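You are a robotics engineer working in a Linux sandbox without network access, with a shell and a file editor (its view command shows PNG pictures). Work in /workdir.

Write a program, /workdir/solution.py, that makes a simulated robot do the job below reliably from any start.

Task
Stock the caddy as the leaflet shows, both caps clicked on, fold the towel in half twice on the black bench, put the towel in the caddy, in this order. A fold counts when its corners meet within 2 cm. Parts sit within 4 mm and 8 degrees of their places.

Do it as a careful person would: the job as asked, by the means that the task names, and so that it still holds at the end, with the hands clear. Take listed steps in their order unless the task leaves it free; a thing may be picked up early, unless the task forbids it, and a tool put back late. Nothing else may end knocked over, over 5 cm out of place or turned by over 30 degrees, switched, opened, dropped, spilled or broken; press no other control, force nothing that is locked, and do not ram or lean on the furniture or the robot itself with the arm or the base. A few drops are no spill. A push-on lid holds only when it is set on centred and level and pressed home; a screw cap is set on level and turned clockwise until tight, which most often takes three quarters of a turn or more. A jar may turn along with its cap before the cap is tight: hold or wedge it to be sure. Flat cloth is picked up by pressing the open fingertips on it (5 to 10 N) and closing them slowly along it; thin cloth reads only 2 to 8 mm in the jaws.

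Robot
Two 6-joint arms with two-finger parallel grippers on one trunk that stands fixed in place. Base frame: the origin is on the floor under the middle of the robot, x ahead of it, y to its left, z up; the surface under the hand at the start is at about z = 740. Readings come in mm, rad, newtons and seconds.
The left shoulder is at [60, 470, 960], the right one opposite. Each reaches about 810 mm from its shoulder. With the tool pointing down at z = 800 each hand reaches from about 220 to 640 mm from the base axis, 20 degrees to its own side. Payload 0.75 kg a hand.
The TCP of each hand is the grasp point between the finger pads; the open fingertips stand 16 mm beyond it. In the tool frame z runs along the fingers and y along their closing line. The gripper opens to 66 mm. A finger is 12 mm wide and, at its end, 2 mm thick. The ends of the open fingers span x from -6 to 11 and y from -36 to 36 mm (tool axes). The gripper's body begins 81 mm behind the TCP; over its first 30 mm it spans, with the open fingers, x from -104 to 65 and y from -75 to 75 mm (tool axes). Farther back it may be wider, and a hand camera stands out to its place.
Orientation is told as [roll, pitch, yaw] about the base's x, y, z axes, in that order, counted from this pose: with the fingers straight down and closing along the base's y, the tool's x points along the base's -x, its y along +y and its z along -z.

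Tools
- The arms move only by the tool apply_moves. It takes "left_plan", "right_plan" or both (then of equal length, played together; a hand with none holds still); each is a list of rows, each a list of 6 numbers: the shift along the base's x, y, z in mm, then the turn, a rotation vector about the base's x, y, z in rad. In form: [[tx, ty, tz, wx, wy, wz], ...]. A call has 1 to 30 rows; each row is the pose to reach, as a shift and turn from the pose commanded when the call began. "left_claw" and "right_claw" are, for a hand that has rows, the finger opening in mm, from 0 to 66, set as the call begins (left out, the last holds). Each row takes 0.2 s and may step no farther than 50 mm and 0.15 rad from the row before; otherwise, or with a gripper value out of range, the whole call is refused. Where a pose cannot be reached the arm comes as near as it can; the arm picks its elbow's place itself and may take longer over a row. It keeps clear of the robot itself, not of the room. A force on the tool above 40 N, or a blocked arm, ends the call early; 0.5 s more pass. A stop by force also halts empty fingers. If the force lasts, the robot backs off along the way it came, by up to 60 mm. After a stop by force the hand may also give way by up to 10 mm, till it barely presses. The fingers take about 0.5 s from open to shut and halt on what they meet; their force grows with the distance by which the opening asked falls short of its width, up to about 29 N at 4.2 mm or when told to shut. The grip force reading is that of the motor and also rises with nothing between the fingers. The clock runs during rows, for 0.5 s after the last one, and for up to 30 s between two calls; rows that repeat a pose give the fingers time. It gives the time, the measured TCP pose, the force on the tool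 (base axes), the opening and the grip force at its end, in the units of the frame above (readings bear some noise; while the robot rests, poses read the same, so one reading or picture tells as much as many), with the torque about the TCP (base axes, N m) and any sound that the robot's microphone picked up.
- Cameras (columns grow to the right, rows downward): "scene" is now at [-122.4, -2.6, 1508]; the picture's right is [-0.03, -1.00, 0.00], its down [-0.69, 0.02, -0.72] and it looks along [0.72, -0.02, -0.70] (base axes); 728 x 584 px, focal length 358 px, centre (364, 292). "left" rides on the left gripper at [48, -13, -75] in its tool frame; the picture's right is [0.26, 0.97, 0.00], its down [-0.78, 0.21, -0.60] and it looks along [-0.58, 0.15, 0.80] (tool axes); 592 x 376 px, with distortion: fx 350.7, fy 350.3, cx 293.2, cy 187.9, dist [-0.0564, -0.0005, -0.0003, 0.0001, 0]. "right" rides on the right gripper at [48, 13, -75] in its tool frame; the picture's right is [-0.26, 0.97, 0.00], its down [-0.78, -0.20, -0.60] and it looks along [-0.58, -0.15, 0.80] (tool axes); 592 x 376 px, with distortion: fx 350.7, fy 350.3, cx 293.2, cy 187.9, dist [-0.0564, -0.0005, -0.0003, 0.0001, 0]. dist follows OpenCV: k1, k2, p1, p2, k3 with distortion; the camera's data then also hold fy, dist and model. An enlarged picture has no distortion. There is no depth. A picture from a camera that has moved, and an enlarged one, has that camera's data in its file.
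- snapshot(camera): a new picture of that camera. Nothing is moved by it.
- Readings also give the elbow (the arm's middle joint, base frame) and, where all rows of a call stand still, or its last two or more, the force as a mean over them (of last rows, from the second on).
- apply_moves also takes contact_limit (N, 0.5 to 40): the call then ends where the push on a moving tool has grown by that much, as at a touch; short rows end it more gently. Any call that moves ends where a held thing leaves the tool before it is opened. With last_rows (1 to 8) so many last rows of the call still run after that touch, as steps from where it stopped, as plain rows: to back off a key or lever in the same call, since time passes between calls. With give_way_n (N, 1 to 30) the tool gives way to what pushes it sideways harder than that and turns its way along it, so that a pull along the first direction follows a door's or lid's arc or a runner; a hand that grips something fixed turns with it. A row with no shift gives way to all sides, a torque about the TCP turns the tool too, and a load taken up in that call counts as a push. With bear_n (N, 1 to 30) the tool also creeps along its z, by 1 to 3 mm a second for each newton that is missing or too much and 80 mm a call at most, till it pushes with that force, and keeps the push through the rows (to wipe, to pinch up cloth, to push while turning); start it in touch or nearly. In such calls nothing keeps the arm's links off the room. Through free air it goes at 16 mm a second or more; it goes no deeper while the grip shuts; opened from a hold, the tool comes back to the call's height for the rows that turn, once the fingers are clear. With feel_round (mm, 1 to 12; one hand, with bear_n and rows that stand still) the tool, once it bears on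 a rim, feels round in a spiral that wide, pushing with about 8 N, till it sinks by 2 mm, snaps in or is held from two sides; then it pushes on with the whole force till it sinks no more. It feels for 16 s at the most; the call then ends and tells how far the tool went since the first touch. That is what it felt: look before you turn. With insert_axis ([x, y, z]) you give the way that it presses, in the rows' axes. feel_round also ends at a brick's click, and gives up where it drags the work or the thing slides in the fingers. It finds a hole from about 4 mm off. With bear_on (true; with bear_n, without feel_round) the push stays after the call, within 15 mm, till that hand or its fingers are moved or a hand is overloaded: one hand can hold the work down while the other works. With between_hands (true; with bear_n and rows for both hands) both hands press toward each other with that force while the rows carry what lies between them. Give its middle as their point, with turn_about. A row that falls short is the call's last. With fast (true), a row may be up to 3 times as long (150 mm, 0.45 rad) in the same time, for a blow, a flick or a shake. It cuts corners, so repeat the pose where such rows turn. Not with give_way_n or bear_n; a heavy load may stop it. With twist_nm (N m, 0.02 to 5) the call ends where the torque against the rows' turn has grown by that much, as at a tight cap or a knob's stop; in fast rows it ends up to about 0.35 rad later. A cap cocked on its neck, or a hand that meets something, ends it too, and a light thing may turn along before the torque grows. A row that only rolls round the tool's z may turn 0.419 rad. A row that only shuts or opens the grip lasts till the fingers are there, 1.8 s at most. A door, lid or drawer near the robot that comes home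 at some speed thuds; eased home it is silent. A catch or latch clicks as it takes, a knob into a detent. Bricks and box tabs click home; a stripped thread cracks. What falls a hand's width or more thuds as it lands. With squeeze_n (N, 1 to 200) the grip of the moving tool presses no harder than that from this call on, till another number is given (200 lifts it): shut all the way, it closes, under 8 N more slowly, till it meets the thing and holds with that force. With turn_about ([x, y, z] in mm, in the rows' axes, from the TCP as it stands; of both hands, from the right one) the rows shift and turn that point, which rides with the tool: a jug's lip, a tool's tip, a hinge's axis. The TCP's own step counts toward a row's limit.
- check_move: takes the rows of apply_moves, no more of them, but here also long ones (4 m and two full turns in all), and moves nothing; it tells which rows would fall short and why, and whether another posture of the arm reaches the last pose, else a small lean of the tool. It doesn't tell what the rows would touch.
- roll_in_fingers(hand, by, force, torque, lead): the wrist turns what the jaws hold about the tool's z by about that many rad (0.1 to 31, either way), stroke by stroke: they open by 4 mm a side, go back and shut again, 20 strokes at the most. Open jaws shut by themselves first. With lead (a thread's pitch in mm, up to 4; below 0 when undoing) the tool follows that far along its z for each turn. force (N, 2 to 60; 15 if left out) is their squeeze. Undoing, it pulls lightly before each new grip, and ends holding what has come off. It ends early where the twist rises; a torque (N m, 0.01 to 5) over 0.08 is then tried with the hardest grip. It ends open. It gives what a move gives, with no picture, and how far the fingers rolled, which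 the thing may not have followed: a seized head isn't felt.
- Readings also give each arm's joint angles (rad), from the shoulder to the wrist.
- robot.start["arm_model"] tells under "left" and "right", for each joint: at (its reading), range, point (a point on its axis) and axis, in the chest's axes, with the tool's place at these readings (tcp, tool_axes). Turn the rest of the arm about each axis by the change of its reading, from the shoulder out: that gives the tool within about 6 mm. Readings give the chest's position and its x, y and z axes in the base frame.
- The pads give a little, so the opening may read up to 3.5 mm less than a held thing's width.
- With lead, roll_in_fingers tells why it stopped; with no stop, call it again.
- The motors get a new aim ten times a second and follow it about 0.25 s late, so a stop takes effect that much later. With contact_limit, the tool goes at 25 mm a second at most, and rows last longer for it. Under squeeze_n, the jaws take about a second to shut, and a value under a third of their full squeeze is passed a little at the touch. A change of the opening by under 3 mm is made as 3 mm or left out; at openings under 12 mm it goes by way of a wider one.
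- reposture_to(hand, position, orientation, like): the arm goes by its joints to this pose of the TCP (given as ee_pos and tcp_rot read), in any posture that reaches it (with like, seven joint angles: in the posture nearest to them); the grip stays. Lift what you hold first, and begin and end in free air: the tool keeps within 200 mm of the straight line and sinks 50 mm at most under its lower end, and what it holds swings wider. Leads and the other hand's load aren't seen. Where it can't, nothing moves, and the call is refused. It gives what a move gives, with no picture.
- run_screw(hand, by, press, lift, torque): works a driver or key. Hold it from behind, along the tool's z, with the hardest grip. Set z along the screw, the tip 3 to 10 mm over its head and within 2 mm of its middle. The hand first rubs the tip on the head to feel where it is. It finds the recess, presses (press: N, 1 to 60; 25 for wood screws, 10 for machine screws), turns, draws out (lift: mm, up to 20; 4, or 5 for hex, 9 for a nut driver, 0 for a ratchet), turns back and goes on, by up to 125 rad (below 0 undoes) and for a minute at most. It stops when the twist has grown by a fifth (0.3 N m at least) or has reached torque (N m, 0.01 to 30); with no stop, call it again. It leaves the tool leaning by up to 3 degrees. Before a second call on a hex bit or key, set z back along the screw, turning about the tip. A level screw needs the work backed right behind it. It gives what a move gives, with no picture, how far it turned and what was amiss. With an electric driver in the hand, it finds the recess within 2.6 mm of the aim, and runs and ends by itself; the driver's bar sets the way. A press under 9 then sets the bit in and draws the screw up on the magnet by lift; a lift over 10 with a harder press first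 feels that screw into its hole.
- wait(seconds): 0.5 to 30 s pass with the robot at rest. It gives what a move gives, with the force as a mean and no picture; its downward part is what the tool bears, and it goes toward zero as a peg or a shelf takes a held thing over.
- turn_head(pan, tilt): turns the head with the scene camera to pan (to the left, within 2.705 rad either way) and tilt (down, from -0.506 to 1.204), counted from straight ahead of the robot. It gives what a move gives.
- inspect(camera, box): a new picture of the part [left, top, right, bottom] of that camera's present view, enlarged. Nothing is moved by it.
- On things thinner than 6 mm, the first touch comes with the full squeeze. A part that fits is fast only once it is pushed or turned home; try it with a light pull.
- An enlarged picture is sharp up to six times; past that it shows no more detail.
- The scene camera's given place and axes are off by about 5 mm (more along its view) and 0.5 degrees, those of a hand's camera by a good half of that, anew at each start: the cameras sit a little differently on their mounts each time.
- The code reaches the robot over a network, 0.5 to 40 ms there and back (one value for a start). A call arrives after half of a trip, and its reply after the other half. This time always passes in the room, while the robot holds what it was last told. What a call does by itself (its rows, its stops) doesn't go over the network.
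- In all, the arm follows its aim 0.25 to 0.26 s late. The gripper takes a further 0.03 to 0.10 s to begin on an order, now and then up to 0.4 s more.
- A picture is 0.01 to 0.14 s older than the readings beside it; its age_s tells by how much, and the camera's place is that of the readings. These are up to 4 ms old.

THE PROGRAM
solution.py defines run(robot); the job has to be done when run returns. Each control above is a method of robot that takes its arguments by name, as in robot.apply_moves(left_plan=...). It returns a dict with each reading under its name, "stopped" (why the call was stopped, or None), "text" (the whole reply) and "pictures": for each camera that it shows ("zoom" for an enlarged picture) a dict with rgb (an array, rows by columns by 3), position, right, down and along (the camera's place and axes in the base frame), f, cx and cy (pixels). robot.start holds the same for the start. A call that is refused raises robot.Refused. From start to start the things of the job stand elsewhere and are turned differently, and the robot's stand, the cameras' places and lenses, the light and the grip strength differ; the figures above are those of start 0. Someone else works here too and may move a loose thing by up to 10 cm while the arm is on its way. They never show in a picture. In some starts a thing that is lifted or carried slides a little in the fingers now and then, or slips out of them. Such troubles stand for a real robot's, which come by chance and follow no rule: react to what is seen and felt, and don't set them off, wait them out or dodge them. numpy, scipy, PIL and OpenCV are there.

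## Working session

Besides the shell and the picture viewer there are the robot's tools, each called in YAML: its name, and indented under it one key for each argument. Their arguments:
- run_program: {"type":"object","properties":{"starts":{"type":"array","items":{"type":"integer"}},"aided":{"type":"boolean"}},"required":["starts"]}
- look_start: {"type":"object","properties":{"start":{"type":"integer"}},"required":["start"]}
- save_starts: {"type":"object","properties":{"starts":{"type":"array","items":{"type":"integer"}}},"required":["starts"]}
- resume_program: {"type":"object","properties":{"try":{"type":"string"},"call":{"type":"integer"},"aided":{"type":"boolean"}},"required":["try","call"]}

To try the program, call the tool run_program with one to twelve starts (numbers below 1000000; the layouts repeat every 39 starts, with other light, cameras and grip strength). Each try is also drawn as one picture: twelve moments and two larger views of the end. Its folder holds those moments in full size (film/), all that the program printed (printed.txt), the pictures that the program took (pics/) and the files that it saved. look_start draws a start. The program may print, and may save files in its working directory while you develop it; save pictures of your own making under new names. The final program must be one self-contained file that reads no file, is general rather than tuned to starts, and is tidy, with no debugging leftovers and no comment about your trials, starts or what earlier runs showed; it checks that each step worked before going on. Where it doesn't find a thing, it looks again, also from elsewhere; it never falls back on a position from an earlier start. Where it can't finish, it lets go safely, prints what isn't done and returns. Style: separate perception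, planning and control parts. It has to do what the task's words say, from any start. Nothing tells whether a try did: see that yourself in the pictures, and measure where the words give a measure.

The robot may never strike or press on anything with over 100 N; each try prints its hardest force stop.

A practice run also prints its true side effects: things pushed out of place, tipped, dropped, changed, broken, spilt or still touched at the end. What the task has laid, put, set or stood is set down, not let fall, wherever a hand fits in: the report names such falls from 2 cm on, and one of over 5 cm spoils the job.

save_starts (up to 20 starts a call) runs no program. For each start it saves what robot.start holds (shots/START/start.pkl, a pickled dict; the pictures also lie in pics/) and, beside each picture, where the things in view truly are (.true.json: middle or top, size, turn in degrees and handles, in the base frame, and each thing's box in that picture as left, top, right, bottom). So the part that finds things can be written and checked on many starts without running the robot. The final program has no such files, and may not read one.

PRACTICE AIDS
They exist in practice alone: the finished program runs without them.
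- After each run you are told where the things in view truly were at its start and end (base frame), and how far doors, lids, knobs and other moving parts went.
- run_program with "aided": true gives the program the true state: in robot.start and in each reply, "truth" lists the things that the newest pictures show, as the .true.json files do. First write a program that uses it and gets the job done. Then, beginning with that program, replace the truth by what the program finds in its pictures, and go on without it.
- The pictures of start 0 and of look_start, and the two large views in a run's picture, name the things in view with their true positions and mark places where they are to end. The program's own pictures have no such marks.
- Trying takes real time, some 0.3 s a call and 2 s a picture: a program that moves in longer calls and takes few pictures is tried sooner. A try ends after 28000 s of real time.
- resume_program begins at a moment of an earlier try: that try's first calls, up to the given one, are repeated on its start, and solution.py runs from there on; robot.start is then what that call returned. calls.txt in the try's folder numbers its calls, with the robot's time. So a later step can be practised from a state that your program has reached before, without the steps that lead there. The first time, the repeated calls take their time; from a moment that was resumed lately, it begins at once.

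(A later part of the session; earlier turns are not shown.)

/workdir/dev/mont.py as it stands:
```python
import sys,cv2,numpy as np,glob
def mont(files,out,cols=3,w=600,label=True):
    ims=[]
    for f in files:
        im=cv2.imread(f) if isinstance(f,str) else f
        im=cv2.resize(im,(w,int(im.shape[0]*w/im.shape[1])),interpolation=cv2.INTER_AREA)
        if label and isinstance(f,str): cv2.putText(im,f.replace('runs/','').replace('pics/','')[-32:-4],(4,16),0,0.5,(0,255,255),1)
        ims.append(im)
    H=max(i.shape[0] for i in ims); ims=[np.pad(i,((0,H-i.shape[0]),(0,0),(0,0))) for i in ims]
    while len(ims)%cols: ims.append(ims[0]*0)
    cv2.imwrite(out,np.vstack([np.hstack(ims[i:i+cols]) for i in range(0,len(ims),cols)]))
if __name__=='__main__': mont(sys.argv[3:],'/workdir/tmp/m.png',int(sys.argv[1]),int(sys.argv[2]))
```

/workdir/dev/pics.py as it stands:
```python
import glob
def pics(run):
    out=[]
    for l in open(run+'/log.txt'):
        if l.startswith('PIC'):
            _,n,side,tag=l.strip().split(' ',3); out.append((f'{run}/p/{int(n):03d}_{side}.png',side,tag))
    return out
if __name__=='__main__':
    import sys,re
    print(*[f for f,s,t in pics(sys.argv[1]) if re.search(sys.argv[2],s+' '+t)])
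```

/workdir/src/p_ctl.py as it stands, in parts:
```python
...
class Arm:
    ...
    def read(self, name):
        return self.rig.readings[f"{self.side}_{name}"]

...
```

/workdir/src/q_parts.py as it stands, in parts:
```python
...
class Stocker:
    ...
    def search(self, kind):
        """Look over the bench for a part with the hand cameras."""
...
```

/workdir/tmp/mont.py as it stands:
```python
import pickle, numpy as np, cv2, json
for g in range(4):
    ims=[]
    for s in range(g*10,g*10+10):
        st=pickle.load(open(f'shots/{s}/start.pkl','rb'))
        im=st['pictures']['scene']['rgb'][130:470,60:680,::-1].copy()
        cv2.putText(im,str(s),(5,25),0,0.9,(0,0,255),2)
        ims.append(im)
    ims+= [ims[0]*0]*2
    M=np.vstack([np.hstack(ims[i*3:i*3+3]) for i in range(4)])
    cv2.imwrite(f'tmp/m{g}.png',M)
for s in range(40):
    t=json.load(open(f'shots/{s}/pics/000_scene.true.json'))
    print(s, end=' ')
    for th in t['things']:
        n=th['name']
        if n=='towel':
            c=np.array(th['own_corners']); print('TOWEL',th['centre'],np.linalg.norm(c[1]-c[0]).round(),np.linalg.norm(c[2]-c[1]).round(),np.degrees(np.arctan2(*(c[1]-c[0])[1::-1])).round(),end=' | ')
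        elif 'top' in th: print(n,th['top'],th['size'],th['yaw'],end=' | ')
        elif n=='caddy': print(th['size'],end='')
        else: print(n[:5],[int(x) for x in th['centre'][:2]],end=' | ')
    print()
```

```bash
cd /workdir && cat src/e_things.py src/f_eyes.py src/k_kin.py
```

```text
BENCH = 740.0
TOWEL_THICKNESS = 6.0


class Kind:
    """A kind of part: its shape and colour, its width in the jaws, the fingertips' height on it,
    and the gap to leave under it when it is let go."""

    def __init__(self, name, solid, tint, width, tips, gap):
        self.name, self.solid, self.tint = name, solid, tint
        self.width, self.tips, self.gap = width, tips, gap

    def likeness(self, view):
        if self.tint:
            return view.tint(*self.tint)
        return 2.2 * np.log(view.rgb.min(2) + 5)

    def mask(self, view):
        if self.tint:
            return view.tint(*self.tint) > 0.5
        return (view.saturation < 0.2) & (view.value > max(110.0, 1.5 * np.percentile(view.value, 30)))


TAPE = Solid([rounded(26.5, 0, 19, 0, 0)], core=17.8)
BRUSH = Kind("brush", Solid([rounded(15.9, 38.2, 56, 5, 5), rounded(22, 16.4, 30.4, 0.3, 4.8)]), (20, 40, 0.28), 31, 36, 4)
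RED_TAPE = Kind("red tape", TAPE, (-20, 22, 0.3), 53, 6, 6)
BLUE_TAPE = Kind("blue tape", TAPE, (205, 250, 0.3), 53, 6, 6)
BAG_ROLL = Kind("bag roll", Solid([rounded(15.7, 0, 60, 0, 0)], core=7.9), (64, 152, 0.22), 31, 32, 4)
CAP = Kind("cap", Solid([rounded(19, 0, 16.2, 0, 3.6)]), None, 37, 5.5, 8)


class Sighting:
    """A fitted pose, with how well the picture bears it out."""

    def __init__(self, kind, pose, contrast, agreeing, seen):
        self.kind, self.pose, self.contrast, self.seen = kind, pose, contrast, seen
        self.by_scene = True
        self.share = agreeing / max(seen, 1)
        self.quality = self.share * min(contrast, 1.0)
        self.sure = seen > 20 and (self.share > 0.6 and contrast > 0.45 or self.share > 0.72 and contrast > 0.15)

    @property
    def foot(self):
        return self.pose.origin

    @property
    def under_grip(self):
        """The foot of an upright part that would be gripped at the same point."""
        return self.pose(self.kind.tips * UP) - self.kind.tips * UP

    @property
    def on_bench(self):
        return self.foot[2] < BENCH + 3


def fit_part(view, kind, guess, spans, slack):
    """Look for a part around a guess; slack is for its tilt, its place and its height."""
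    solid, likeness, (tilt, aside, height) = kind.solid, kind.likeness(view), slack

    def searched(pose, within):
        return search_pose(view, solid.edges(pose.inverse()(view.eye)), pose, within, 2.0, likeness)[0]

    def fitted(rough):
        widths = np.geomspace(max(5.0, 3.2 * view.scale(rough(solid.middle))), 3, 5).tolist() + [3]
        pose, agreeing, seen = fit_pose(view, solid.edges, rough, solid.middle, widths,
                                        [tilt] * 3 + [aside, aside, height], likeness)
        contrast = contrasts(view, solid.edges(pose.inverse()(view.eye)), pose, np.zeros((1, 3)), likeness, 1.5)[0]
        return Sighting(kind, pose, float(contrast), agreeing, seen)

    def merit(sighting):
        return sighting.sure, sighting.share + 0.15 * sighting.contrast

    best = max(fitted(guess), fitted(searched(guess, spans)), key=merit)
    if best.share < 0.85 and tilt > 0.03:
        middle = best.pose(solid.middle)
        tilted = [Pose(middle - axes @ solid.middle, axes)
                  for axes in (turn(0.1 * along(angle)) @ guess.axes for angle in np.arange(6) * np.pi / 3)]
        others = [fitted(searched(pose, (8, 8, 6))) for pose in tilted]
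        best = max([best] + [other for other in others if other.share > best.share + 0.08], key=merit)
    return best


def hide_part(view, kind, pose):
    for hull in kind.solid.hulls(pose.inverse()(view.eye)):
        pixels = np.int32(view.project(pose(hull)))
        cv2.fillPoly(view.hidden, [pixels], 1.0)
        cv2.polylines(view.hidden, [pixels], True, 1.0, 11)


def patches(view, mask, z, least, most):
    """Middles, at this height, of a mask's patches that measure between these areas."""
    mask = cv2.morphologyEx(np.uint8(mask & (view.hidden == 0)), cv2.MORPH_OPEN, np.ones((3, 3), np.uint8))
    _, _, stats, centres = cv2.connectedComponentsWithStats(mask)
    middles = view.at_level(centres[1:] + 0.5, z)
    return [middle for middle, area in zip(middles, stats[1:, cv2.CC_STAT_AREA])
            if least < area / view.scale(middle) ** 2 < most]


def find_parts(view, kind, ground):
    """Standing parts of one kind, the best seen first; ground(point) is the height there, or None."""
    solid, found = kind.solid, []
    size = 2 * solid.radius * max(solid.height, solid.radius)
    for middle in patches(view, kind.mask(view), BENCH + 0.6 * solid.height, 0.12 * size, 4 * size):
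        level = ground(middle)
        if level is not None:
            guess = Pose(at_height(view.at_level(view.project(middle), level + 0.6 * solid.height), level))
            sighting = fit_part(view, kind, guess, (26, 26, 0), (0.01, 8, 0.3))
            if sighting.share > 0.4 and sighting.contrast > 0.25:
                found.append(sighting)
    found.sort(key=lambda sighting: -sighting.quality)
    return [a for i, a in enumerate(found) if all(norm(a.foot - b.foot) > 2 * solid.radius - 8 for b in found[:i])]


def largest_outline(mask):
    """The pixels round a mask's largest patch, or None."""
    mask = cv2.morphologyEx(np.uint8(mask), cv2.MORPH_OPEN, np.ones((3, 3), np.uint8))
    contours = cv2.findContours(mask, cv2.RETR_EXTERNAL, cv2.CHAIN_APPROX_NONE)[0]
    best = max(contours, key=cv2.contourArea, default=None)
    return None if best is None or cv2.contourArea(best) < 400 else best[:, 0] + 0.5


def enclosing_box(points):
    """Middle, lengthwise direction, length and width of the smallest level box round these points."""
    a, b, c, _ = np.c_[cv2.boxPoints(cv2.minAreaRect(np.float32(points[:, :2]))), np.zeros(4)]
    short, long = sorted([b - a, c - b], key=norm)
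    return at_height((a + c) / 2, BENCH), unit(long), norm(long), norm(short)


# The caddy's frame has its origin on the bench under the middle of the tray, and x toward the pegs.
RIM, TRAY_FLOOR = 30.0, 4.0
TRAY_HALF = vec(117, 100)
WELL, THICK_PEG, THIN_PEG = vec(162.4, 72, RIM), vec(162.4, -4, RIM), vec(162.4, -74.6, RIM)
STUD = Solid([[(3.6, 0), (3.6, 7), (2.6, 8)]])
PEGS = [(Solid([[(15, 0), (15, 38.5), (13.5, 40)]]), THICK_PEG), (STUD, at_height(THICK_PEG, 70)),
        (Solid([[(5.7, 0), (5.7, 60.5), (4.7, 61.5)]]), THIN_PEG), (STUD, at_height(THIN_PEG, 91.5))]
RIM_LINES = [((-125, -105.9), (116, -105.9)), ((125, -108), (200.5, -108)), ((200.5, -108), (200.5, 108)),
             ((200.5, 108), (125, 108)), ((116, 105.9), (-125, 105.9)), ((-125, 105.9), (-125, -105.9)),
             ((122.1, -100), (122.1, 100))]
RIM_EDGES = np.vstack([edge_line((*a, RIM), (*b, RIM), 3.5)[1:-1] for a, b in RIM_LINES] + [edge_ring(WELL, 23.5, 40)])


class Seat:
    """A part's place in the caddy; top is the height of the rim or stud that it goes over.

    The hand aims short of the place by so much, since its camera, looking ahead, underrates the way.
    """

    def __init__(self, name, kind, place, height, top, short=0.0):
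        self.name, self.kind, self.foot, self.top = name, kind, at_height(place, height), top
        self.aim = self.foot - [short, 0, 0]


LEAFLET = [Seat("the brush in the well", BRUSH, WELL, 12, RIM),
           Seat("the red tape on the thick peg", RED_TAPE, THICK_PEG, 30, 78),
           Seat("the blue tape on the thick peg", BLUE_TAPE, THICK_PEG, 49, 78),
           Seat("the bag roll on the thin peg", BAG_ROLL, THIN_PEG, 30, 99.5, 1.5),
           Seat("a cap on the thin peg", CAP, THIN_PEG, 91.5, 99.5, 2.3),
           Seat("a cap on the thick peg", CAP, THICK_PEG, 70, 78, 0.7)]


def caddy_edges(eye, filled):
    """The edges of the caddy and of the parts on its filled seats, as far as they are seen from the eye."""
    solids = PEGS + [(seat.kind.solid, seat.foot) for seat in filled]
    runs = [RIM_EDGES] + [solid.edges(eye - foot)[::3 if solid is STUD else 1] + np.r_[foot, 0, 0, 0]
                          for solid, foot in solids]
    owners = np.repeat(np.arange(-1, len(solids)), [len(run) for run in runs])
    edges = np.vstack(runs)
    hidden = np.zeros(len(edges), bool)
    for i, (solid, foot) in enumerate(solids):
        under = (edges[:, 2] < foot[2] + solid.height - 0.5) & (owners != i)
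        hidden[under] |= solid.covers(edges[under, :3] - foot, eye - foot, solid.hulls(eye - foot))
    return edges[~hidden]


def fit_caddy(view, filled, guess, pivot, span, slack):
    """Look for the caddy within span of a guess; slack is for its tilt, its turn, its place and its height."""
    edges = caddy_edges(guess.inverse()(view.eye), filled)
    edges = edges[view.shows(view.project(guess(edges[:, :3])), -60)]
    if len(edges) < 20:
        return Sighting(None, guess, 0.0, 0, 0)
    rough, contrast = search_pose(view, edges[::2], guess, (span, span, 0), 2.0, view.tones / 0.7)
    width = max(6.0, 4 * view.scale(guess(pivot)))
    tilt, yaw, aside, height = slack
    likeness = np.max([caddy_tint(view)] + [np.float32(2) * seat.kind.mask(view) for seat in filled], axis=0)
    pose, agreeing, seen = fit_pose(view, lambda eye: caddy_edges(eye, filled), rough, pivot,
                                    np.geomspace(width, 3, 6).tolist() + [2.5],
                                    [tilt, tilt, yaw, aside, aside, height], likeness)
    return Sighting(None, pose, contrast, agreeing, seen)


def refit_caddy(view, filled, guess):
    """Find the caddy in a view whose camera may be turned by some degrees."""
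    slack = (0.06, 0.06, 12, 8)
    poses = [fit_caddy(view, filled, guess.turned(turn(yaw * UP), view.eye), THICK_PEG, 36, slack).pose
             for yaw in np.linspace(-0.12, 0.12, 9)]
    return max((fit_caddy(view, filled, pose, THICK_PEG, 4, slack) for pose in poses), key=lambda found: found.share)


def caddy_tint(view):
    return view.tint(165, 203, 0.25)


def guess_caddy(view):
    """The caddy's rough pose, both ways round: where a box of its size covers most of its colour."""
    cells = np.stack(np.meshgrid(np.arange(100, 950, 6.0), np.arange(-700, 700, 6.0), BENCH + 0.7 * RIM), -1)[:, :, 0]
    pixels = view.project(cells)
    plan = view.sample(caddy_tint(view), pixels) * view.shows(pixels).astype(np.float32)
    x, y = np.meshgrid(*[np.arange(-216, 217, 6.0)] * 2)
    found = []
    for yaw in np.radians(np.arange(-90, 90, 3)):
        outside = np.maximum(np.abs(x * np.cos(yaw) + y * np.sin(yaw)) - 165, np.abs(y * np.cos(yaw) - x * np.sin(yaw)) - 110)
        box = np.float32((outside < 0) - 1.0 * ((outside > 6) & (outside < 24)))
        scores = cv2.filter2D(plan, -1, box / (outside < 0).sum(), borderType=cv2.BORDER_CONSTANT)
        found.append((scores.max(), yaw, scores.argmax()))
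    score, yaw, cell = max(found)
    middle = at_height(cells.reshape(-1, 3)[cell], BENCH)
    return [Pose(middle - 38 * along(way), turn(way * UP)) for way in (yaw, yaw + np.pi) if score > 0.2]


def towel_tint(view):
    return np.maximum(view.tint(39, 60, 0.45), view.tint(44, 66, 0.28, 190))


def hide_towel(view):
    view.hidden[cv2.dilate(np.uint8(towel_tint(view) > 0.5), np.ones((9, 9), np.uint8)) > 0] = 1.0


class Towel:
    """The outline of the towel, lying so many layers thick."""

    def __init__(self, view, layers=1, base=BENCH):
        pixels = largest_outline(towel_tint(view) > 0.5)
        if pixels is None:
            raise Failure("the towel is not to be seen")
        self.top = base + layers * TOWEL_THICKNESS
        outline = view.at_level(pixels, self.top)
        outward = np.cross(np.roll(outline, -6, 0) - np.roll(outline, 6, 0), UP)
        outward *= np.sign(((outline - outline.mean(0)) * outward).sum())
        facing = ((view.eye - outline) * outward).sum(1) > 0
        outline[facing] = view.at_level(pixels[facing], base + 1.5)
        self.outline = outline * [1, 1, 0] + self.top * UP
        self.sighted = in_plain_sight(view, pixels)
        self.polygon = np.float32(self.outline[:, :2])
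        self.area = cv2.contourArea(self.polygon)
        middle, lengthwise, self.length, self.width = enclosing_box(self.outline)
        self.middle = at_height(middle, self.top)
        self.left = max([lengthwise, -lengthwise, np.cross(UP, lengthwise), np.cross(lengthwise, UP)], key=lambda v: v[1])
        self.ahead = np.cross(self.left, UP)

    def corner(self, ahead, left):
        """The corner that lies farthest that way; each sign is 1 or -1."""
        return self.outline[np.argmax(self.outline @ (ahead * self.ahead + left * self.left))]

    def midway(self, a, b):
        """The point halfway along the edge between two corners, and the edge's direction there."""
        first, last = (int(np.linalg.norm(self.outline - corner, axis=1).argmin()) for corner in (a, b))
        ring, count = np.roll(self.outline, -first, 0), (last - first) % len(self.outline)
        run = ring[:count + 1] if count < len(ring) / 2 else np.roll(ring, -1, 0)[count - 1:][::-1]
        run = run[np.linspace(0, len(run) - 1, 9).astype(int)]
        marks = np.r_[0, np.cumsum(np.linalg.norm(np.diff(run, axis=0), axis=1))]
        before, middle, after = (vec(*(np.interp(share * marks[-1], marks, column) for column in run.T))
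                                 for share in (0.25, 0.5, 0.75))
        return middle, unit(after - before)

    def depth(self, point):
        """How far inside the outline a point lies; below 0 outside."""
        return cv2.pointPolygonTest(self.polygon, (float(point[0]), float(point[1])), True)

    def edge(self, point, way, half_width=10.0, span=40.0):
        """Where the line that runs this way through a point near the edge crosses it."""
        offsets = self.outline - point
        near = self.sighted & (np.abs(offsets @ np.cross(UP, way)) < half_width) & (np.abs(offsets @ way) < span)
        if near.sum() < 4:
            raise Failure("the towel's edge is not where it should be")
        return at_height(point + np.median(offsets[near] @ way) * way, self.top)


class Eyes:
    """The three cameras, with their colour casts and the hand cameras' mounting errors taken out."""

    def __init__(self, rig):
        self.rig = rig
        pictures = {name: rig.readings.get("pictures", {}).get(name) or self.picture(name) for name in ("scene", *SIDES)}
        self.balance = {name: grey_balance(picture) for name, picture in pictures.items()}
        self.whole = View(pictures["scene"])
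        self.mounts = {}

    def picture(self, camera):
        return self.rig.call("snapshot", camera=camera)["pictures"][camera]

    def scene(self, low, high):
        """The scene camera's view of the box between two corners, enlarged."""
        corners = [(x, y, z) for x in (low[0], high[0]) for y in (low[1], high[1]) for z in (low[2], high[2])]
        pixels = self.whole.project(corners)
        first = np.clip(pixels.min(0), 0, self.whole.size - 40)
        last = np.clip(pixels.max(0), first + 40, self.whole.size)
        picture = self.rig.call("inspect", camera="scene", box=[int(v) for v in (*first, *last)])["pictures"]["zoom"]
        return View(picture, self.balance["scene"])

    def around(self, point, half, height=60.0):
        return self.scene(point - [half, half, 0], point + [half, half, height])

    def hand(self, arm, skew=np.eye(3)):
        """A hand camera's view, the fingers blanked; skew is how the hand is turned from its reading."""
        view = View(self.picture(arm.side), self.balance[arm.side])
        position, rotation = arm.pose()
        read, view.tool = Pose(position, rotation), Pose(position, skew @ rotation)
        if self.mounts.get(arm) is None:
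            self.mounts[arm] = find_mount(view, read, arm.opening)
            dev_log("mount", arm.side, self.mounts[arm] and self.mounts[arm].origin)  # dev
        fix = view.tool @ (self.mounts[arm] or Pose(np.zeros(3))).inverse() @ read.inverse()
        view.eye, view.axes = fix(view.eye), fix.axes @ view.axes
        hide_fingers(view, view.tool, arm.opening)
        return view


class Offset:
    """How far an arm's readings lie from the scene camera's, learned where both have seen a part."""

    def __init__(self):
        self.places, self.shifts = [], []

    def learn(self, seen, read):
        if norm(read - seen) < 45:
            self.places.append(seen)
            self.shifts.append(read - seen)

    def __call__(self, point):
        """A point of the scene camera's, as the arm reads it."""
        if not self.places:
            return point
        shifts = np.array(self.shifts)
        usual = np.linalg.norm(shifts - np.median(shifts, 0), axis=1) < 16
        if not usual.any():
            return point
        places = np.vstack([np.array(self.places)[usual], point])
        kinship = 100 + 64 * np.exp(-np.square(places[:, None] - places).sum(2) / (2 * 350.0 ** 2))
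        return point + kinship[-1, :-1] @ np.linalg.solve(kinship[:-1, :-1] + 2 * np.eye(usual.sum()), shifts[usual])


# ======================================================================
# Planning
# ======================================================================

class Chain:
    """Kinematics of one arm, and how its soft joints trail their aim."""

    MOVING = [0, 1, 3, 4, 5, 6]

    def __init__(self, start, side):
        model = start["arm_model"][side]
        origin, axes = np.array(start["chest position"]), np.array(start["chest axes"])
        self.home = np.array(model["at"])[self.MOVING]
        self.limits = np.array(model["range"])[self.MOVING]
        self.points = np.array(model["point"])[self.MOVING] @ axes + origin
        self.axes = [unit(a) for a in np.array(model["axis"])[self.MOVING] @ axes]
        self.tcp = np.array(model["tcp"]) @ axes + origin
        self.tool = turn(turn_of((np.array(model["tool_axes"]) @ axes).T))
        self.shoulder = self.points[1]
        self.hand_length = norm(self.tcp - self.points[4])
        self.length = norm(self.points[2] - self.shoulder) + norm(self.points[4] - self.points[2])

    def stretch(self, position, rotation):
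        """How far the wrist is from the shoulder at this pose, as a share of the arm's length."""
        return norm(position - self.hand_length * rotation[:, 2] - self.shoulder) / self.length

    def least_lean(self, point):
        """How far the tool has to lean away from the shoulder to reach a point with ease."""
        leans, offset = np.arange(-0.3, 1.2, 0.02), point - self.shoulder
        wrist = np.hypot(norm(offset[:2]) - self.hand_length * np.sin(leans), offset[2] + self.hand_length * np.cos(leans))
        return min(leans[wrist < 0.95 * self.length], default=np.inf)

    def leaning(self, tips, yaw, tilt=np.eye(3), toward=None):
        """Tool axes at this yaw and tilt that lean no more than it takes to get the fingertips to a point.

        They lean toward the given heading, or else toward the yaw, which keeps both fingertips level.
        """
        hinge = np.cross(along(yaw if toward is None else toward), UP)
        choices = [tilt @ turn(lean * hinge) @ tool_axes(yaw) for lean in np.arange(0, 1.0, 0.02)]
        return min(choices, key=lambda axes: max(0.955, self.stretch(tips - fingertip(axes), axes)))

    def reaching(self, tips, yaw):
        """Like leaning, but straight away from the shoulder, where the arm's readings err alike."""
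        return self.leaning(tips, yaw, toward=self.outward(tips))

    def outward(self, point):
        return heading(point - self.shoulder)

    def forward(self, joints):
        """TCP, tool axes and Jacobian at these joint angles."""
        rot, shift, points, axes = np.eye(3), np.zeros(3), [], []
        for point, axis, angle in zip(self.points, self.axes, joints - self.home):
            points.append(rot @ point + shift)
            axes.append(rot @ axis)
            step = turn(axis * angle)
            shift = shift + rot @ (point - step @ point)
            rot = rot @ step
        tcp, axes = rot @ self.tcp + shift, np.array(axes)
        return tcp, rot @ self.tool, np.vstack([np.cross(axes, tcp - np.array(points)).T, axes.T])

    def inverse(self, position, rotation, joints):
        """Joint angles for a pose, found from a nearby posture."""
        joints = np.array(joints, float)
        outward = position - self.hand_length * rotation[:, 2] - self.shoulder
        position = position - outward * max(0.0, 1 - 0.992 * self.length / norm(outward))
        for _ in range(25):
            tcp, axes, jacobian = self.forward(joints)
            error = np.r_[position - tcp, 200 * turn_of(rotation @ axes.T)]
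            if np.abs(error).max() < 0.03:
                break
            jacobian[3:] *= 200
            step = np.linalg.solve(jacobian.T @ jacobian + 25 * np.eye(6), jacobian.T @ error)
            joints = np.clip(joints + step * min(1.0, 0.4 / np.abs(step).max()), *self.limits.T)
        return joints

    def trailing(self, position):
        """Per joint: its sag under gravity, and half the width of its friction band."""
        radius = norm((position - self.shoulder)[:2])
        sag = vec(0, 1.5 + 0.036 * radius, 9.5, 0, 1.5, 0)
        band = vec(4.5, 0.5 + 0.024 * radius, 8.5, 2.5, 2.0, 4.0)
        return sag / 1000, band / 1000
```

```bash
cd /workdir && for r in runs/044_*; do echo -n "$(basename $r): "; grep -h "^RES" $r/log.txt | grep -v "stocked\|undone\|RES is\|^RES $" | sed 's/RES //' | tr '\n' '|' | sed 's/\.0\b//g; s/, /,/g'; echo; done
```

```text
044_start10: RES|sh -0.7 -3.1|op 4.2 4.5|F1 [8,-14] [8,-13]|sh 7.1|sh 1.2|op 6.2|mv 17 5 sl [1,-1] pe [2,0] le [0,-1]|2 22 [[10,-2],[7,-12],[16,-15]]|W 23 [[15,-1],[6,-14],[15,-18]]|op 8.3|3 19 [[12,1],[9,-6],[18,-7]]|
044_start11: RES|sh 0.8 0.5|op 4.9 5.8|F1 [5,-12] [2,-11]|sh 1.1|sh 2.4|op 6.4|mv 21 1 sl [0,0] pe [-1,1] le [-1,1]|2 13 [[-5,-2],[3,-11],[-1,-13]]|W 13 [[-1,2],[2,-10],[-1,-11]]|op 9.4|3 16 [[-1,5],[3,-11],[1,-8]]|
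044_start14: RES|sh 1.9 1.8|op 4.3 3.8|F1 [8,-13] [7,-12]|sh 2.4|sh 0.8|op 6.8|mv 22 3 sl [0,0] pe [0,0] le [-1,0]|2 13 [[-3,-2],[7,-11],[2,-12]]|W 13 [[1,1],[4,-12],[2,-12]]|op 8.9|3 9 [[-0,-0],[7,-5],[3,-9]]|
044_start16: RES|sh -0.2 -2.2|op 4.2 3.9|F1 [10,-12] [8,-11]|sh -1.6|sh 2.9|op 7|mv 22 4 sl [0,0] pe [1,1] le [-1,0]|2 22 [[-12,-4],[9,-10],[-6,-13]]|W 18 [[-7,1],[7,-11],[-6,-11]]|op 11.8|3 18 [[-8,-13],[10,-10],[-3,-16]]|
044_start18: RES|sh 1.3 -1.2|op 4.3 5.5|F1 [8,-9] [2,-9]|sh -2.1|sh 2.2|op 6.2|mv 20 5 sl [0,0] pe [2,-0] le [-1,-1]|2 18 [[-14,-3],[2,-9],[-8,-16]]|W 17 [[-10,1],[1,-10],[-8,-15]]|op 9|3 15 [[-10,2],[3,-5],[-3,-11]]|
044_start19: RES|sh 0.4 -3.1|op 0 4.4|FAIL 438 the fingers did not catch the towel|sh 0.3 -3.5|op 6.4 4.4|F1 [8,-13] [0,-17]|sh 3.2|sh 2.2|op 6.8|mv 24 -1 sl [0,0] pe [1,1] le [1,-1]|2 18 [[-6,-2],[0,-18],[0,-15]]|W 18 [[-1,1],[-3,-17],[-0,-14]]|op 9.2|3 23 [[5,6],[7,-17],[10,-8]]|
044_start20: RES|sh -0.5 -0.3|op 4.8 6|F1 [15,-12] [7,-14]|sh 2.4|sh 6.7|op 6|mv 28 0 sl [0,0] pe [-1,1] le [-0,0]|2 18 [[-6,-2],[7,-14],[5,-15]]|W 18 [[-2,2],[4,-14],[3,-15]]|op 9|3 14 [[-1,5],[9,-5],[9,-5]]|
044_start21: RES|FAIL 20 the brush is not where it was|sh -0.6 -2.8|op 4.3 4.3|F1 [12,-11] [5,-12]|sh 1.1|sh 6.7|op 6.5|mv 24 1 sl [0,0] pe [-0,1] le [-1,-0]|2 16 [[-8,-2],[5,-12],[-1,-15]]|W 17 [[-5,3],[3,-12],[-2,-14]]|op 11.9|3 18 [[-1,6],[7,-10],[4,-7]]|
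044_start22: RES|sh -0.4 2.8|op 4.2 4.2|F1 [5,-10] [8,-10]|sh -6.3|sh -0.6|op 6.6|mv 23 2 sl [0,0] pe [1,1] le [-0,-1]|2 16 [[-6,-2],[8,-10],[-5,-14]]|W 15 [[-2,2],[7,-10],[-6,-11]]|op 8.7|3 14 [[-4,1],[8,-2],[-3,-10]]|
044_start24: RES|sh -2.4 -4.7|op 4.1 4.3|F1 [5,-11] [7,-11]|sh 2.5|sh -1.6|op 6.2|mv 12 4 sl [0,0] pe [2,-1] le [-1,0]|2 25 [[9,-6],[7,-11],[13,-21]]|W 23 [[10,-5],[4,-13],[8,-22]]|op 9.4|3 23 [[12,-6],[7,-8],[15,-18]]|
044_start25: RES|FAIL 129 there is no clear way to grip it|FAIL 155 the blue tape is not to be seen|FAIL 180 the blue tape is not to be seen|FAIL 205 the blue tape is not to be seen|FAIL 230 the blue tape is not to be seen|FAIL 255 the blue tape is not to be seen|
044_start28: RES|FAIL 48 a move was cut short (stopped in row 8 (right hand): the held thing le|FAIL 193 a move was cut short (stopped in row 7 (right hand): the held thing le|sh 0.3 1.4|op 4.2 5.1|F1 [11,-10] [7,-12]|sh 0.2|sh 1.8|op 6.3|mv 25 3 sl [0,0] pe [1,1] le [-2,-1]|2 20 [[-12,-5],[7,-11],[-5,-16]]|W 18 [[-8,-0],[5,-12],[-5,-14]]|op 8.7|3 20 [[-4,7],[8,-9],[-0,-9]]|
```

```bash
cd /workdir && awk '/PIC1/{f=1} /PIC2/{f=0} f' runs/044_start16/log.txt | cut -c1-260
```

```text
PIC1 437
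track [397.8, -385.9, 740.8] yaw -0.5 tilt 1.3 q 0.93 1.0 665 true [410.0, -375.0, 744.0] -90.0
towel [431.5, 165.1, 752.0] 407.0 151.8 0.46 corners [357.1, 364.0] [355.3, -33.7] [490.3, -37.8] [500.4, 356.4] true [[504.0, 384.0, 743.0], [496.0, -17.0, 743.0], [504.0, -28.0, 748.0], [514.0, 372.0, 749.0]]
 # 441 460.8 apply L [501.6, 2.7, 781.7] F [1.9, -1.6, 3.1] op 40.0 {'left_claw': 40.0} 
 # 442 461.6 apply L [501.6, 2.5, 782.1] F [-7.5, 7.5, 0.9] op 40.0  
settled 1 [1.88]
edge left [505.1, 6.0, 752.0] d -1.59
RES sh -1.6
 # 444 466.6 apply L [440.0, -22.7, 781.0] F [-2.9, 4.0, 3.5] op 40.0 {'left_claw': 40.0} 
 # 445 467.3 apply L [442.4, -24.6, 784.6] F [-8.8, 12.7, 1.6] op 40.0  
settled 1 [1.68]
edge left [437.1, -27.9, 752.0] d 1.62
 # 447 472.4 apply L [514.8, 332.6, 781.6] F [-1.5, 1.0, 1.6] op 40.0 {'left_claw': 40.0} 
 # 448 473.1 apply L [514.7, 332.1, 781.9] F [-7.4, 2.6, 0.9] op 40.0  
settled 1 [1.53]
edge left [518.3, 333.6, 752.0] d 2.91
RES sh 2.9
 # 450 478.1 apply L [455.1, 358.3, 777.2] F [0.9, -0.5, 2.8] op 60.2 {'left_claw': 60.0} 
settled 0 [0.96]
edge left [452.5, 376.6, 752.0] d 3.53
 # 452 478.9 apply L [454.0, 362.4, 773.6] F [1.4, -1.3, 3.1] op 60.2  
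settled 1 [1.49]
 # 453 479.9 apply L [455.0, 363.0, 764.5] F [-0.9, 0.0, 3.0] op 60.2  
 # 454 481.4 apply L [455.4, 363.1, 758.5] F [-7.6, 1.3, 19.6] op 60.2 {'bear_n': 12, 'insert_axis': [0.0, 0.0, -1.0]} 
pressed [0.81, 1.09, -6.41]
 # 455 485.4 apply L [457.0, 358.9, 757.5] F [-5.5, 0.5, 13.9] op 13.4 {'squeeze_n': 6, 'bear_n': 12, 'insert_axis': [0.0, 0.0, -1.0], 'left_claw': 0.0} 
 # 456 486.3 apply L [457.5, 358.8, 757.7] F [-2.8, -0.7, 13.5] op 8.7 {'left_claw': 0.0, 'squeeze_n': 200, 'bear_n': 12, 'insert_axis': [0.0, 0.0, -1.0]} 
 # 457 487.4 apply L [453.8, 354.7, 775.0] F [-1.0, 0.9, -4.7] op 7.0  
RES op 7.0
 # 458 488.2 repos L [460.1, 351.2, 776.7] F [-1.9, 1.4, -3.2] op 6.7 {'hand': 'left'} 
 # 460 492.5 apply L [446.7, 56.5, 807.2] F [-8.8, 10.2, 0.9] op 6.7  
PICL 461
settled 0 [1.28]
 # 462 493.7 apply L [445.5, 55.8, 785.2] F [1.1, 0.4, 3.2] op 6.7  
 # 463 494.8 apply L [445.3, 55.7, 784.6] F [0.1, 0.4, 2.9] op 43.7 {'left_claw': 44.0} 
 # 464 496.4 apply L [445.1, 15.1, 808.1] F [-11.7, 14.4, 1.5] op 43.7  
 # 465 497.7 apply L [444.5, 14.3, 841.8] F [-0.2, 0.2, -4.6] op 59.9 {'left_claw': 60.0} 
 # 466 501.7 apply L [340.9, 480.5, 1030.2] F [0.0, -1.8, -4.0] op 59.9  
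RES mv 22.0 4.0 sl [0.0, 0.0] pe [1.0, 1.0] le [-1.0, 0.0]
towel [433.0, 86.2, 764.0] 204.9 156.9 0.23 corners [359.6, 186.3] [358.4, -10.8] [491.1, -18.4] [512.9, 172.7] true [[487.0, 1.0, 762.0], [499.0, 5.0, 743.0], [508.0, -5.0, 748.0], [493.0, -8.0, 756.0]]
RES is 205 157
```

```bash
cd /workdir && cat dev/common.py; ls runs | awk -F_ '{print $1}' | uniq -c; for n in 034 035 036 037 038 044; do echo $n $(grep -l "RES mv" runs/${n}_*/log.txt 2>/dev/null | wc -l); done; cat tmp/cf.py
```

```text
import sys,json,glob,re,pickle,time
sys.path.insert(0,'/workdir/dev')
from mont import mont
from pics import pics
import numpy as np,cv2
np.set_printoptions(precision=2,suppress=True,linewidth=200)
def src(*names):
    g={}
    for n in names: exec(compile(open(f'/workdir/src/{n}.py').read(),n,'exec'),g)
    g.setdefault('dev_log',lambda *a:None)
    return g
def load(f):
    d=json.load(open(f[:-4]+'.json')); d['rgb']=cv2.imread(f)[:,:,::-1].copy(); return d
def dots(v,P,im=None,col=(0,255,255),sc=2,px=False):
    if im is None: im=cv2.resize(np.clip(v.rgb[:,:,::-1]*1.3,0,255).astype(np.uint8),None,fx=sc,fy=sc,interpolation=cv2.INTER_CUBIC)
    for u in (P if px else v.project(P)):
        if abs(u).max()<3000: cv2.circle(im,(int((u[0]*sc-.5)*16),int((u[1]*sc-.5)*16)),24,col,-1,cv2.LINE_AA,4)
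    return im
def toolpose(g,d,s=None):
    s=s or d['camera']; rd=d['readings']; return g['Pose'](rd[s+'_ee_pos'],g['Rotation'].from_euler('xyz',rd[s+'_tcp_rot']).as_matrix()@g['TOOL_DOWN']),rd[s+'_opening']
_cal={}
def hview(g,f):
    run=f.split('/p/')[0]; d=load(f); s=d['camera']; st=int(run.split('start')[1].split('_')[0])
    if (run,s) not in _cal:
        try: S=pickle.load(open(f'/workdir/shots/{st}/start.pkl','rb')); bal=g['grey_balance'](S['pictures'][s])
        except Exception: bal=g['grey_balance'](d)
        m=None
        if s!='scene':
            for f2,side,tag in pics(run):
                if side==s and m is None: d2=load(f2); m=g['find_mount'](g['View'](d2),*toolpose(g,d2))
        _cal[run,s]=bal,m
    bal,m=_cal[run,s]; v=g['View'](d,bal)
    if s!='scene':
        T,op=toolpose(g,d); fix=T@m.inverse()@T.inverse(); v.eye,v.axes=fix(v.eye),fix.axes@v.axes; g['hide_fingers'](v,T,op); v.tool=T
    v.d=d; v.file=f
    return v
      1 002
      1 004
      6 005
      2 006
      1 007
      1 008
      3 009
      6 010
      6 011
     12 012
      4 013
      6 014
      6 015
      6 016
      6 017
      6 018
      4 019
      1 020
     10 021
      8 022
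      8 023
      8 024
      1 025
     12 026
      2 027
      1 028
      1 029
     12 030
     12 031
     12 032
     12 033
     12 034
     12 035
     12 036
     12 037
     12 038
      1 039
      1 040
      1 041
      1 042
     12 043
     12 044
034 0
035 11
036 12
037 9
038 6
044 11
import sys; sys.path.insert(0,'dev')
from common import *
G=src('a_geom','b_view','c_fit','d_hand','e_things'); globals().update(G)
def hv(f,mount=None):
    d=load(f); s=d['camera']; run=f.split('/p/')[0]; st=int(run.split('start')[1].split('_')[0])
    v=View(d,grey_balance(pickle.load(open(f'shots/{st}/start.pkl','rb'))['pictures'][s]) if st<40 else np.ones(3)); T,op=toolpose(G,d)
    m=find_mount(View(load(sorted(glob.glob(run+f'/p/*{s}.png'))[0])),*toolpose(G,load(sorted(glob.glob(run+f'/p/*{s}.png'))[0])))
    fix=T@m.inverse()@T.inverse(); v.eye,v.axes=fix(v.eye),fix.axes@v.axes; hide_fingers(v,T,op); v.tool=T; v.d=d; return v
if __name__=='__main__':
  ims=[]
  for f,g in [('runs/027_start10/p/017_right.png',(408,-409)),('runs/027_start23/p/017_right.png',(411,-384))]:
    v=hv(f); s=fit_caddy(v,[],Pose([*g,740]),THICK_PEG,36,(.06,.06,12,8)); print(s.foot,s.share)
    ims.append(dots(v,s.pose(caddy_edges(s.pose.inverse()(v.eye),[])[:,:3])))
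  mont(ims,'tmp/m.png',2,950)
```

```bash
cd /workdir && cat src/a_geom.py src/b_view.py src/d_hand.py | head -190
```

```text
"""Stocks the clean-up caddy, folds the towel twice and lays it in the caddy.

Lengths are in mm, angles in rad, places in the robot's base frame.
The file has four parts: geometry, perception, planning and control.
"""
import copy

import cv2
import numpy as np
from scipy.spatial.transform import Rotation

# ======================================================================
# Geometry
# ======================================================================

UP = np.array([0.0, 0.0, 1.0])
TOOL_DOWN = np.diag([-1.0, 1.0, -1.0])
SIDES = {"left": 1.0, "right": -1.0}


class Failure(Exception):
    """A step cannot be done."""


def vec(*values):
    return np.array(values, float)


def norm(v):
    return float(np.linalg.norm(v))


def unit(v):
    return np.asarray(v, float) / max(norm(v), 1e-9)


def turn(w):
    """Rotation matrix of a rotation vector."""
    return cv2.Rodrigues(np.asarray(w, float))[0]


def turn_of(matrix):
    """Rotation vector of a rotation matrix."""
    return Rotation.from_matrix(matrix).as_rotvec()


def turn_between(a, b):
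    """The smallest rotation that takes direction a to direction b."""
    axis = np.cross(unit(a), unit(b))
    return turn(unit(axis) * np.arctan2(norm(axis), unit(a) @ unit(b)))


def heading(v):
    return float(np.arctan2(v[1], v[0]))


def along(angle):
    return vec(np.cos(angle), np.sin(angle), 0.0)


def wrap(angle):
    return (angle + np.pi) % (2 * np.pi) - np.pi


def at_height(point, z):
    return vec(point[0], point[1], z)


def tool_axes(yaw, lean=0.0, roll=0.0):
    """Tool orientation: the fingers lean toward the heading yaw and close across it."""
    return turn([0, 0, yaw]) @ turn([0, -lean, 0]) @ turn([roll, 0, 0]) @ TOOL_DOWN


# ======================================================================
# Perception
# ======================================================================

class View:
    """A picture together with its camera."""

    def __init__(self, picture, balance=(1.0, 1.0, 1.0)):
        self.eye = np.array(picture["position"], float)
        self.axes = turn(turn_of(np.array([picture["right"], picture["down"], picture["along"]], float).T))
        self.focal = vec(picture["f"], picture.get("fy", picture["f"]))
        self.centre = vec(picture["cx"], picture["cy"])
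        self.bend = np.array(picture.get("dist", [0.0, 0.0]), float)[:2]
        self.size = np.array(picture["rgb"].shape[1::-1])
        self.rgb = cv2.GaussianBlur(picture["rgb"].astype(np.float32) * np.float32(balance), (0, 0), 0.8)
        self.tones = np.sqrt(self.rgb + 4)
        self.hue, self.saturation, self.value = cv2.split(cv2.cvtColor(self.rgb, cv2.COLOR_RGB2HSV))
        self.hidden = np.zeros(self.hue.shape, np.float32)

    def swell(self, flat):
        square = np.minimum((flat ** 2).sum(-1, keepdims=True), 2.5)
        return 1 + self.bend[0] * square + self.bend[1] * square ** 2

    def project(self, points):
        local = (np.asarray(points, float) - self.eye) @ self.axes
        flat = local[..., :2] / np.maximum(local[..., 2:], 1.0)
        return flat * self.swell(flat) * self.focal + self.centre

    def rays(self, pixels):
        flat = bent = (np.asarray(pixels, float) - self.centre) / self.focal
        for _ in range(4):
            flat = bent / self.swell(flat)
        return np.concatenate([flat, np.ones_like(flat[..., :1])], -1) @ self.axes.T

    def at_level(self, pixels, z):
        """Where the rays through these pixels meet a level plane."""
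        rays = self.rays(pixels)
        return self.eye + rays * (z - self.eye[2]) / np.minimum(rays[..., 2:], -1e-3)

    def scale(self, point):
        """Pixels to a mm at this point."""
        return self.focal[0] / max((point - self.eye) @ self.axes[:, 2], 20.0)

    def shows(self, pixels, margin=3):
        return ((pixels > margin) & (pixels < self.size - margin)).all(-1)

    @staticmethod
    def sample(image, pixels):
        grid = (pixels - 0.5).astype(np.float32).reshape(len(pixels), -1, 2)
        values = cv2.remap(image, grid, None, cv2.INTER_LINEAR, borderMode=cv2.BORDER_REPLICATE)
        return values.reshape(pixels.shape[:-1] + image.shape[2:])

    def tint(self, low, high, least_saturation, least_value=22.0):
        """From 0 to 1, how well each pixel's hue lies between low and high degrees."""
        away = np.abs((self.hue - (low + high) / 2 + 180) % 360 - 180) - (high - low) / 2
        return (np.clip(0.5 - away / 4, 0, 1) * np.clip(0.5 + (self.saturation - least_saturation) / 0.1, 0, 1)
                * np.clip(0.5 + (self.value - least_value) / 10, 0, 1))


def finger_corners(opening, side):
    """A finger's outline in the tool frame, as the hand camera sees it: outer edge, tip, inner edge."""
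    corners = np.array([[15.4, 17.8, -20.0], [8.5, 0.5, 16.3], [-1.5, 0.15, 15.3], [-20.8, 5.7, -35.0]])
    return (corners + [0, opening / 2, 0]) * [1, side, 1]


def finger_edges(opening):
    runs = []
    for side in (-1, 1):
        corners = finger_corners(opening, side)[::side]
        runs += [edge_line(a, b, min(2.6, norm(b - a) / 7))[1:-1] for a, b in zip(corners, corners[1:])]
    return np.vstack(runs)


def find_mount(view, tool, opening):
    """Where the fingers appear in the tool frame: the error of the hand camera's given place."""
    edges, darkness = finger_edges(opening), -2 * np.log(view.value + 10)
    rough, contrast = search_pose(view, edges, tool, (8, 8, 10), 1.3, darkness)
    pose, agreeing, seen = fit_pose(view, lambda eye: edges, rough, vec(48, 0, -75), (5, 4, 3, 3),
                                    [0.005] * 3 + [3.0] * 3, darkness)
    return tool.inverse() @ pose if contrast > 0.6 and agreeing > 0.6 * seen else None


def hide_fingers(view, tool, opening):
    for side in (-1, 1):
        outer, near, far, inner = finger_corners(opening, side)
        wedge = [outer, near, far, inner, inner + [0, 0, -12], inner + [5, 60 * side, -12], outer + [6, 45 * side, 0]]
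        pixels = np.int32(view.project(tool(wedge)))
        cv2.fillPoly(view.hidden, [pixels], 1.0)
        cv2.polylines(view.hidden, [pixels], True, 1.0, 9)


def grey_balance(picture):
    """Gains that take out a camera's colour cast."""
    view = View(picture)
    greys = view.rgb[(view.saturation < 0.22) & (view.value > 35) & (view.value < 160)]
    if len(greys) < 500:
        return np.ones(3)
    grey = np.median(greys, 0)
    return np.clip(grey.mean() / grey, 0.88, 1.12)
```

```bash
cd /workdir && cat > tmp/f2r.py <<'EOF'
import sys,glob,re,json,numpy as np
np.set_printoptions(precision=1,suppress=True,linewidth=220)
rows=[]
def V(s): return np.array(json.loads(s))
for run in sorted(sum([glob.glob(f'runs/{n}_*') for n in sys.argv[1:]],[])):
    L=open(run+'/log.txt').read().split('\n')
    k=[i for i,l in enumerate(L) if l.startswith('RES mv')]
    if not k: continue
    k=k[0]
    j=max(i for i in range(k) if L[i].startswith('towel '))
    m=min(i for i in range(k,len(L)) if L[i].startswith('towel '))
    B=V(L[j].split('true ')[1]); A=V(L[m].split('true ')[1])
    E=[(V(re.search(r'\[.*\]',l).group(0)),float(l.split(' d ')[1])) for l in L[j:k] if l.startswith('edge')]
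    if len(E)!=4: continue
    calls=[l for l in L[j:k] if l.startswith(' #')]
    pos=lambda l: V(re.search(r'L (\[.*?\])',l).group(1))
    grip=[pos(l) for l in calls if "'squeeze_n': 200" in l][0]
    land=[pos(l) for l in calls if "'left_claw': 44" in l][0]
    pe=V([l for l in L[j:k] if l.startswith('pressed')][0][8:])
    mv=L[k].split()
    d=dict(run=run[5:],B=B,A=A,h1=E[0][0],s1=E[0][1],e1=E[1][0],h2=E[2][0],s2=E[2][1],e2=E[3][0],grip=grip,land=land,pe=pe,mvy=float(mv[2]),mvx=float(mv[3]))
    rows.append(d)
if __name__=='__main__':
  print('run  top_x | h1-true h2-true | sh1 sh2 | lyingmove(x,y) mvx mvy | hand dx, corner0 dx, corner3 dx, resid | pe')
  for d in rows:
    B,A=d['B'],d['A']
    t1=max(B[1,0],B[2,0]); t2=max(B[0,0],B[3,0]); sl=(t2-t1)/400
    d['r1']=d['h1'][0]-(t1+35*sl); d['r2']=d['h2'][0]-(t2-35*sl)
    d['top']=(A[0]-A[1])[:2]; d['hand']=d['land']-d['grip']; d['c0']=A[0]-B[0]; d['c3']=A[3]-B[3]; d['ly']=A[1]-B[1]
    print(f"{d['run']:14s} {d['top'][0]:4.0f} {d['top'][1]:4.0f}| {d['r1']:5.1f} {d['r2']:5.1f} | {d['s1']:5.1f} {d['s2']:5.1f} | {d['ly'][0]:3.0f} {d['ly'][1]:3.0f} {d['mvx']:3.0f} {d['mvy']:3.0f} | {d['hand'][0]:6.1f} {d['c0'][0]:4.0f} {d['c3'][0]:4.0f} {d['c0'][0]-d['hand'][0]:5.1f} | {d['pe'][0]:4.1f} | stick {B[2,0]-B[1,0]:3.0f} {B[3,0]-B[0,0]:3.0f} slant {t2-t1:3.0f} x {B[1,0]:.0f}")
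EOF
python3 tmp/f2r.py 036 037 038 044
```

```text
run  top_x | h1-true h2-true | sh1 sh2 | lyingmove(x,y) mvx mvy | hand dx, corner0 dx, corner3 dx, resid | pe
036_start1       14   -7|   8.2   6.7 |   6.7   1.4 |   1  17   0  17 |   -1.0   13    8  14.0 | -0.4 | stick  11   7 slant  -2 x 500
036_start101     -1    1|   9.1   7.4 |   5.3   3.3 |   2  22   0  18 |    2.2    8    3   5.8 |  0.1 | stick   7   7 slant  -7 x 487
036_start15      15   -6|   8.0   4.1 |   6.7   2.4 |   0  16   1  18 |   -8.1    8    5  16.1 |  1.1 | stick   7   6 slant   6 x 501
036_start179    -10   -6|   8.8   9.0 |   3.7  -1.8 |   4  18   1  12 |    1.1    1    1  -0.1 | -0.1 | stick   6   6 slant  -7 x 487
036_start218     -6    1|   8.6   7.1 |   5.6   1.3 |   2  23   1  21 |    7.2   10   10   2.8 |  0.0 | stick   6   9 slant -11 x 499
036_start23      -6   -8|   8.7   5.6 |   2.4  -5.3 |   4  16   5  14 |   -6.0   -6   -8   0.0 |  1.4 | stick   4   6 slant   6 x 473
036_start27      -2  -13|   4.4   5.1 |   1.6  -0.2 |   3  20   3  19 |   -0.4    6    3   6.4 |  0.5 | stick   8   8 slant  -5 x 486
036_start335      0    2|  10.9   9.9 |   6.3   1.9 |   1  18  -1  16 |    2.0    9    8   7.0 | -0.2 | stick   5   5 slant  -8 x 492
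036_start37      -3   -8|   3.0   8.0 |   1.2   8.5 |   3  26   3  24 |  -17.7  -11  -11   6.7 |  0.4 | stick   9   8 slant  10 x 501
036_start452      1    2|   8.8   8.9 |   5.2   1.1 |   3  17   3  14 |    1.3    8    4   6.7 |  1.0 | stick   9   8 slant  -5 x 490
036_start62       2   -7|   8.6   5.9 |   5.7   3.7 |   3  13   3  12 |    0.9   10    8   9.1 |  0.4 | stick   6   7 slant  -4 x 495
036_start9       -8   -8|   4.3   7.0 |   3.0   2.0 |   3  29   7  27 |   -5.6   -6  -24  -0.4 |  4.4 | stick   8  10 slant   3 x 496
037_start13     -13   -5|  -0.8   6.0 |  -2.6   2.8 |   2  21   1  22 |  -18.5  -19  -24  -0.5 | -1.0 | stick  12  13 slant   9 x 489
037_start17      -8   -6|   1.8   4.0 |   0.5   2.7 |   0  19   0  20 |    2.9    4    0   1.1 | -0.5 | stick  10   9 slant -13 x 498
037_start26      66   28|  -0.2   7.7 |   5.3   8.0 |  14   9  15  17 |  -28.9   24  -27  52.9 |  5.7 | stick  66  39 slant  29 x 406
037_start3       14  -33|   0.9   7.0 |  -1.9   7.1 |   5  25   4  25 |  -46.4  -54  -46  -7.6 | -0.7 | stick  40  12 slant  45 x 448
037_start31      -3   -6|   2.2   3.2 |  -0.5   0.2 |   3  23   1  23 |   -7.8   -6   -7   1.8 | -0.2 | stick   8   4 slant   2 x 509
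037_start35       2   -1|   3.9   4.3 |   1.5   0.8 |   2  19   1  18 |   -4.9    2    0   6.9 |  0.6 | stick  12   5 slant  -5 x 486
037_start36      -2   -5|   3.4   5.2 |   1.4  -0.0 |   3  16   2  14 |    0.3   11   11  10.7 |  0.4 | stick   9   7 slant -12 x 501
037_start6       -7   -6|   1.3   5.9 |  -0.8   2.0 |   2  22   2  21 |   -5.5   -2   -3   3.5 |  0.8 | stick   8   6 slant  -5 x 524
037_start8       -5   -3|   5.4   6.5 |   5.3   4.4 |   3  24   2  23 |  -13.1   -9  -12   4.1 |  0.5 | stick  10  10 slant   7 x 500
038_start1        2   -3|   4.3   6.4 |   3.5   1.7 |   5  20   4  19 |    0.2    8    4   7.8 |  0.6 | stick   9   9 slant  -1 x 502
038_start12      -3   -2|   0.9   4.8 |  -1.5   1.6 |   2  21   2  22 |  -15.7  -11  -14   4.7 |  0.7 | stick   9   7 slant   8 x 495
038_start2       -7   -5|   3.1   3.9 |  -0.5  -0.1 |   0  22   2  23 |  -19.2  -19  -23   0.2 |  1.4 | stick   5   9 slant  16 x 483
038_start4       11    6|   4.0   2.1 |   3.5  -1.8 |   3  24   6  23 |    2.9   21   18  18.1 |  2.5 | stick   6   9 slant  -4 x 498
038_start7        1   -1|   4.7   5.4 |   2.9   1.2 |   2  22   1  20 |   -4.7    1    1   5.7 | -0.4 | stick  11  10 slant   1 x 505
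038_start9       -7    0|   1.9   5.8 |   0.9   1.5 |   1  19   2  20 |   -2.0    0   -4   2.0 |  1.2 | stick   5   8 slant  -3 x 499
044_start10      10   -2|   6.2   5.7 |   7.0   1.2 |   6  18   5  17 |   -0.7   13   11  13.7 |  2.0 | stick   8   8 slant   3 x 495
044_start11      -5   -2|   3.4   6.6 |   1.1   2.4 |   2  20   1  21 |  -12.9   -9  -10   3.9 | -0.6 | stick   2   5 slant   9 x 494
044_start14      -3   -2|   4.6   4.2 |   2.4   0.8 |   4  23   3  22 |   -8.4   -6   -9   2.4 |  0.2 | stick   7   8 slant   8 x 493
044_start16     -12   -4|   0.2   5.2 |  -1.6   2.9 |   3  22   4  22 |  -12.2  -17  -21  -4.8 |  0.8 | stick   8  10 slant  10 x 496
044_start18     -14   -3|   2.7   5.5 |  -2.1   2.2 |   3  20   5  20 |   -1.9   -5   -7  -3.1 |  2.0 | stick   2   8 slant   0 x 499
044_start19      -6   -2|   4.9   6.3 |   3.2   2.2 |  -1  24  -1  24 |  -11.9   -9  -11   2.9 |  0.6 | stick   0   8 slant  10 x 486
044_start20      -6   -2|   2.0   5.1 |   2.4   6.7 |   0  27   0  28 |  -19.2  -13  -17   6.2 | -1.0 | stick   7  15 slant  15 x 501
044_start21      -8   -2|   4.6   6.4 |   1.1   6.7 |   1  24   1  24 |   -0.5    4   -1   4.5 | -0.3 | stick   5  12 slant  -4 x 506
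044_start22      -6   -2|  -1.2   2.9 |  -6.3  -0.6 |   2  22   2  23 |   -1.6   -3   -7  -1.4 |  0.6 | stick   8   5 slant  -4 x 490
044_start24       9   -6|   5.6   3.9 |   2.5  -1.6 |   3  14   4  12 |    4.4   13   12   8.6 |  1.9 | stick   7   5 slant  -3 x 491
044_start28     -12   -5|   1.4   4.9 |   0.2   1.8 |   2  24   3  25 |   -1.7   -2   -6  -0.3 |  0.9 | stick   7  11 slant  -4 x 493
```

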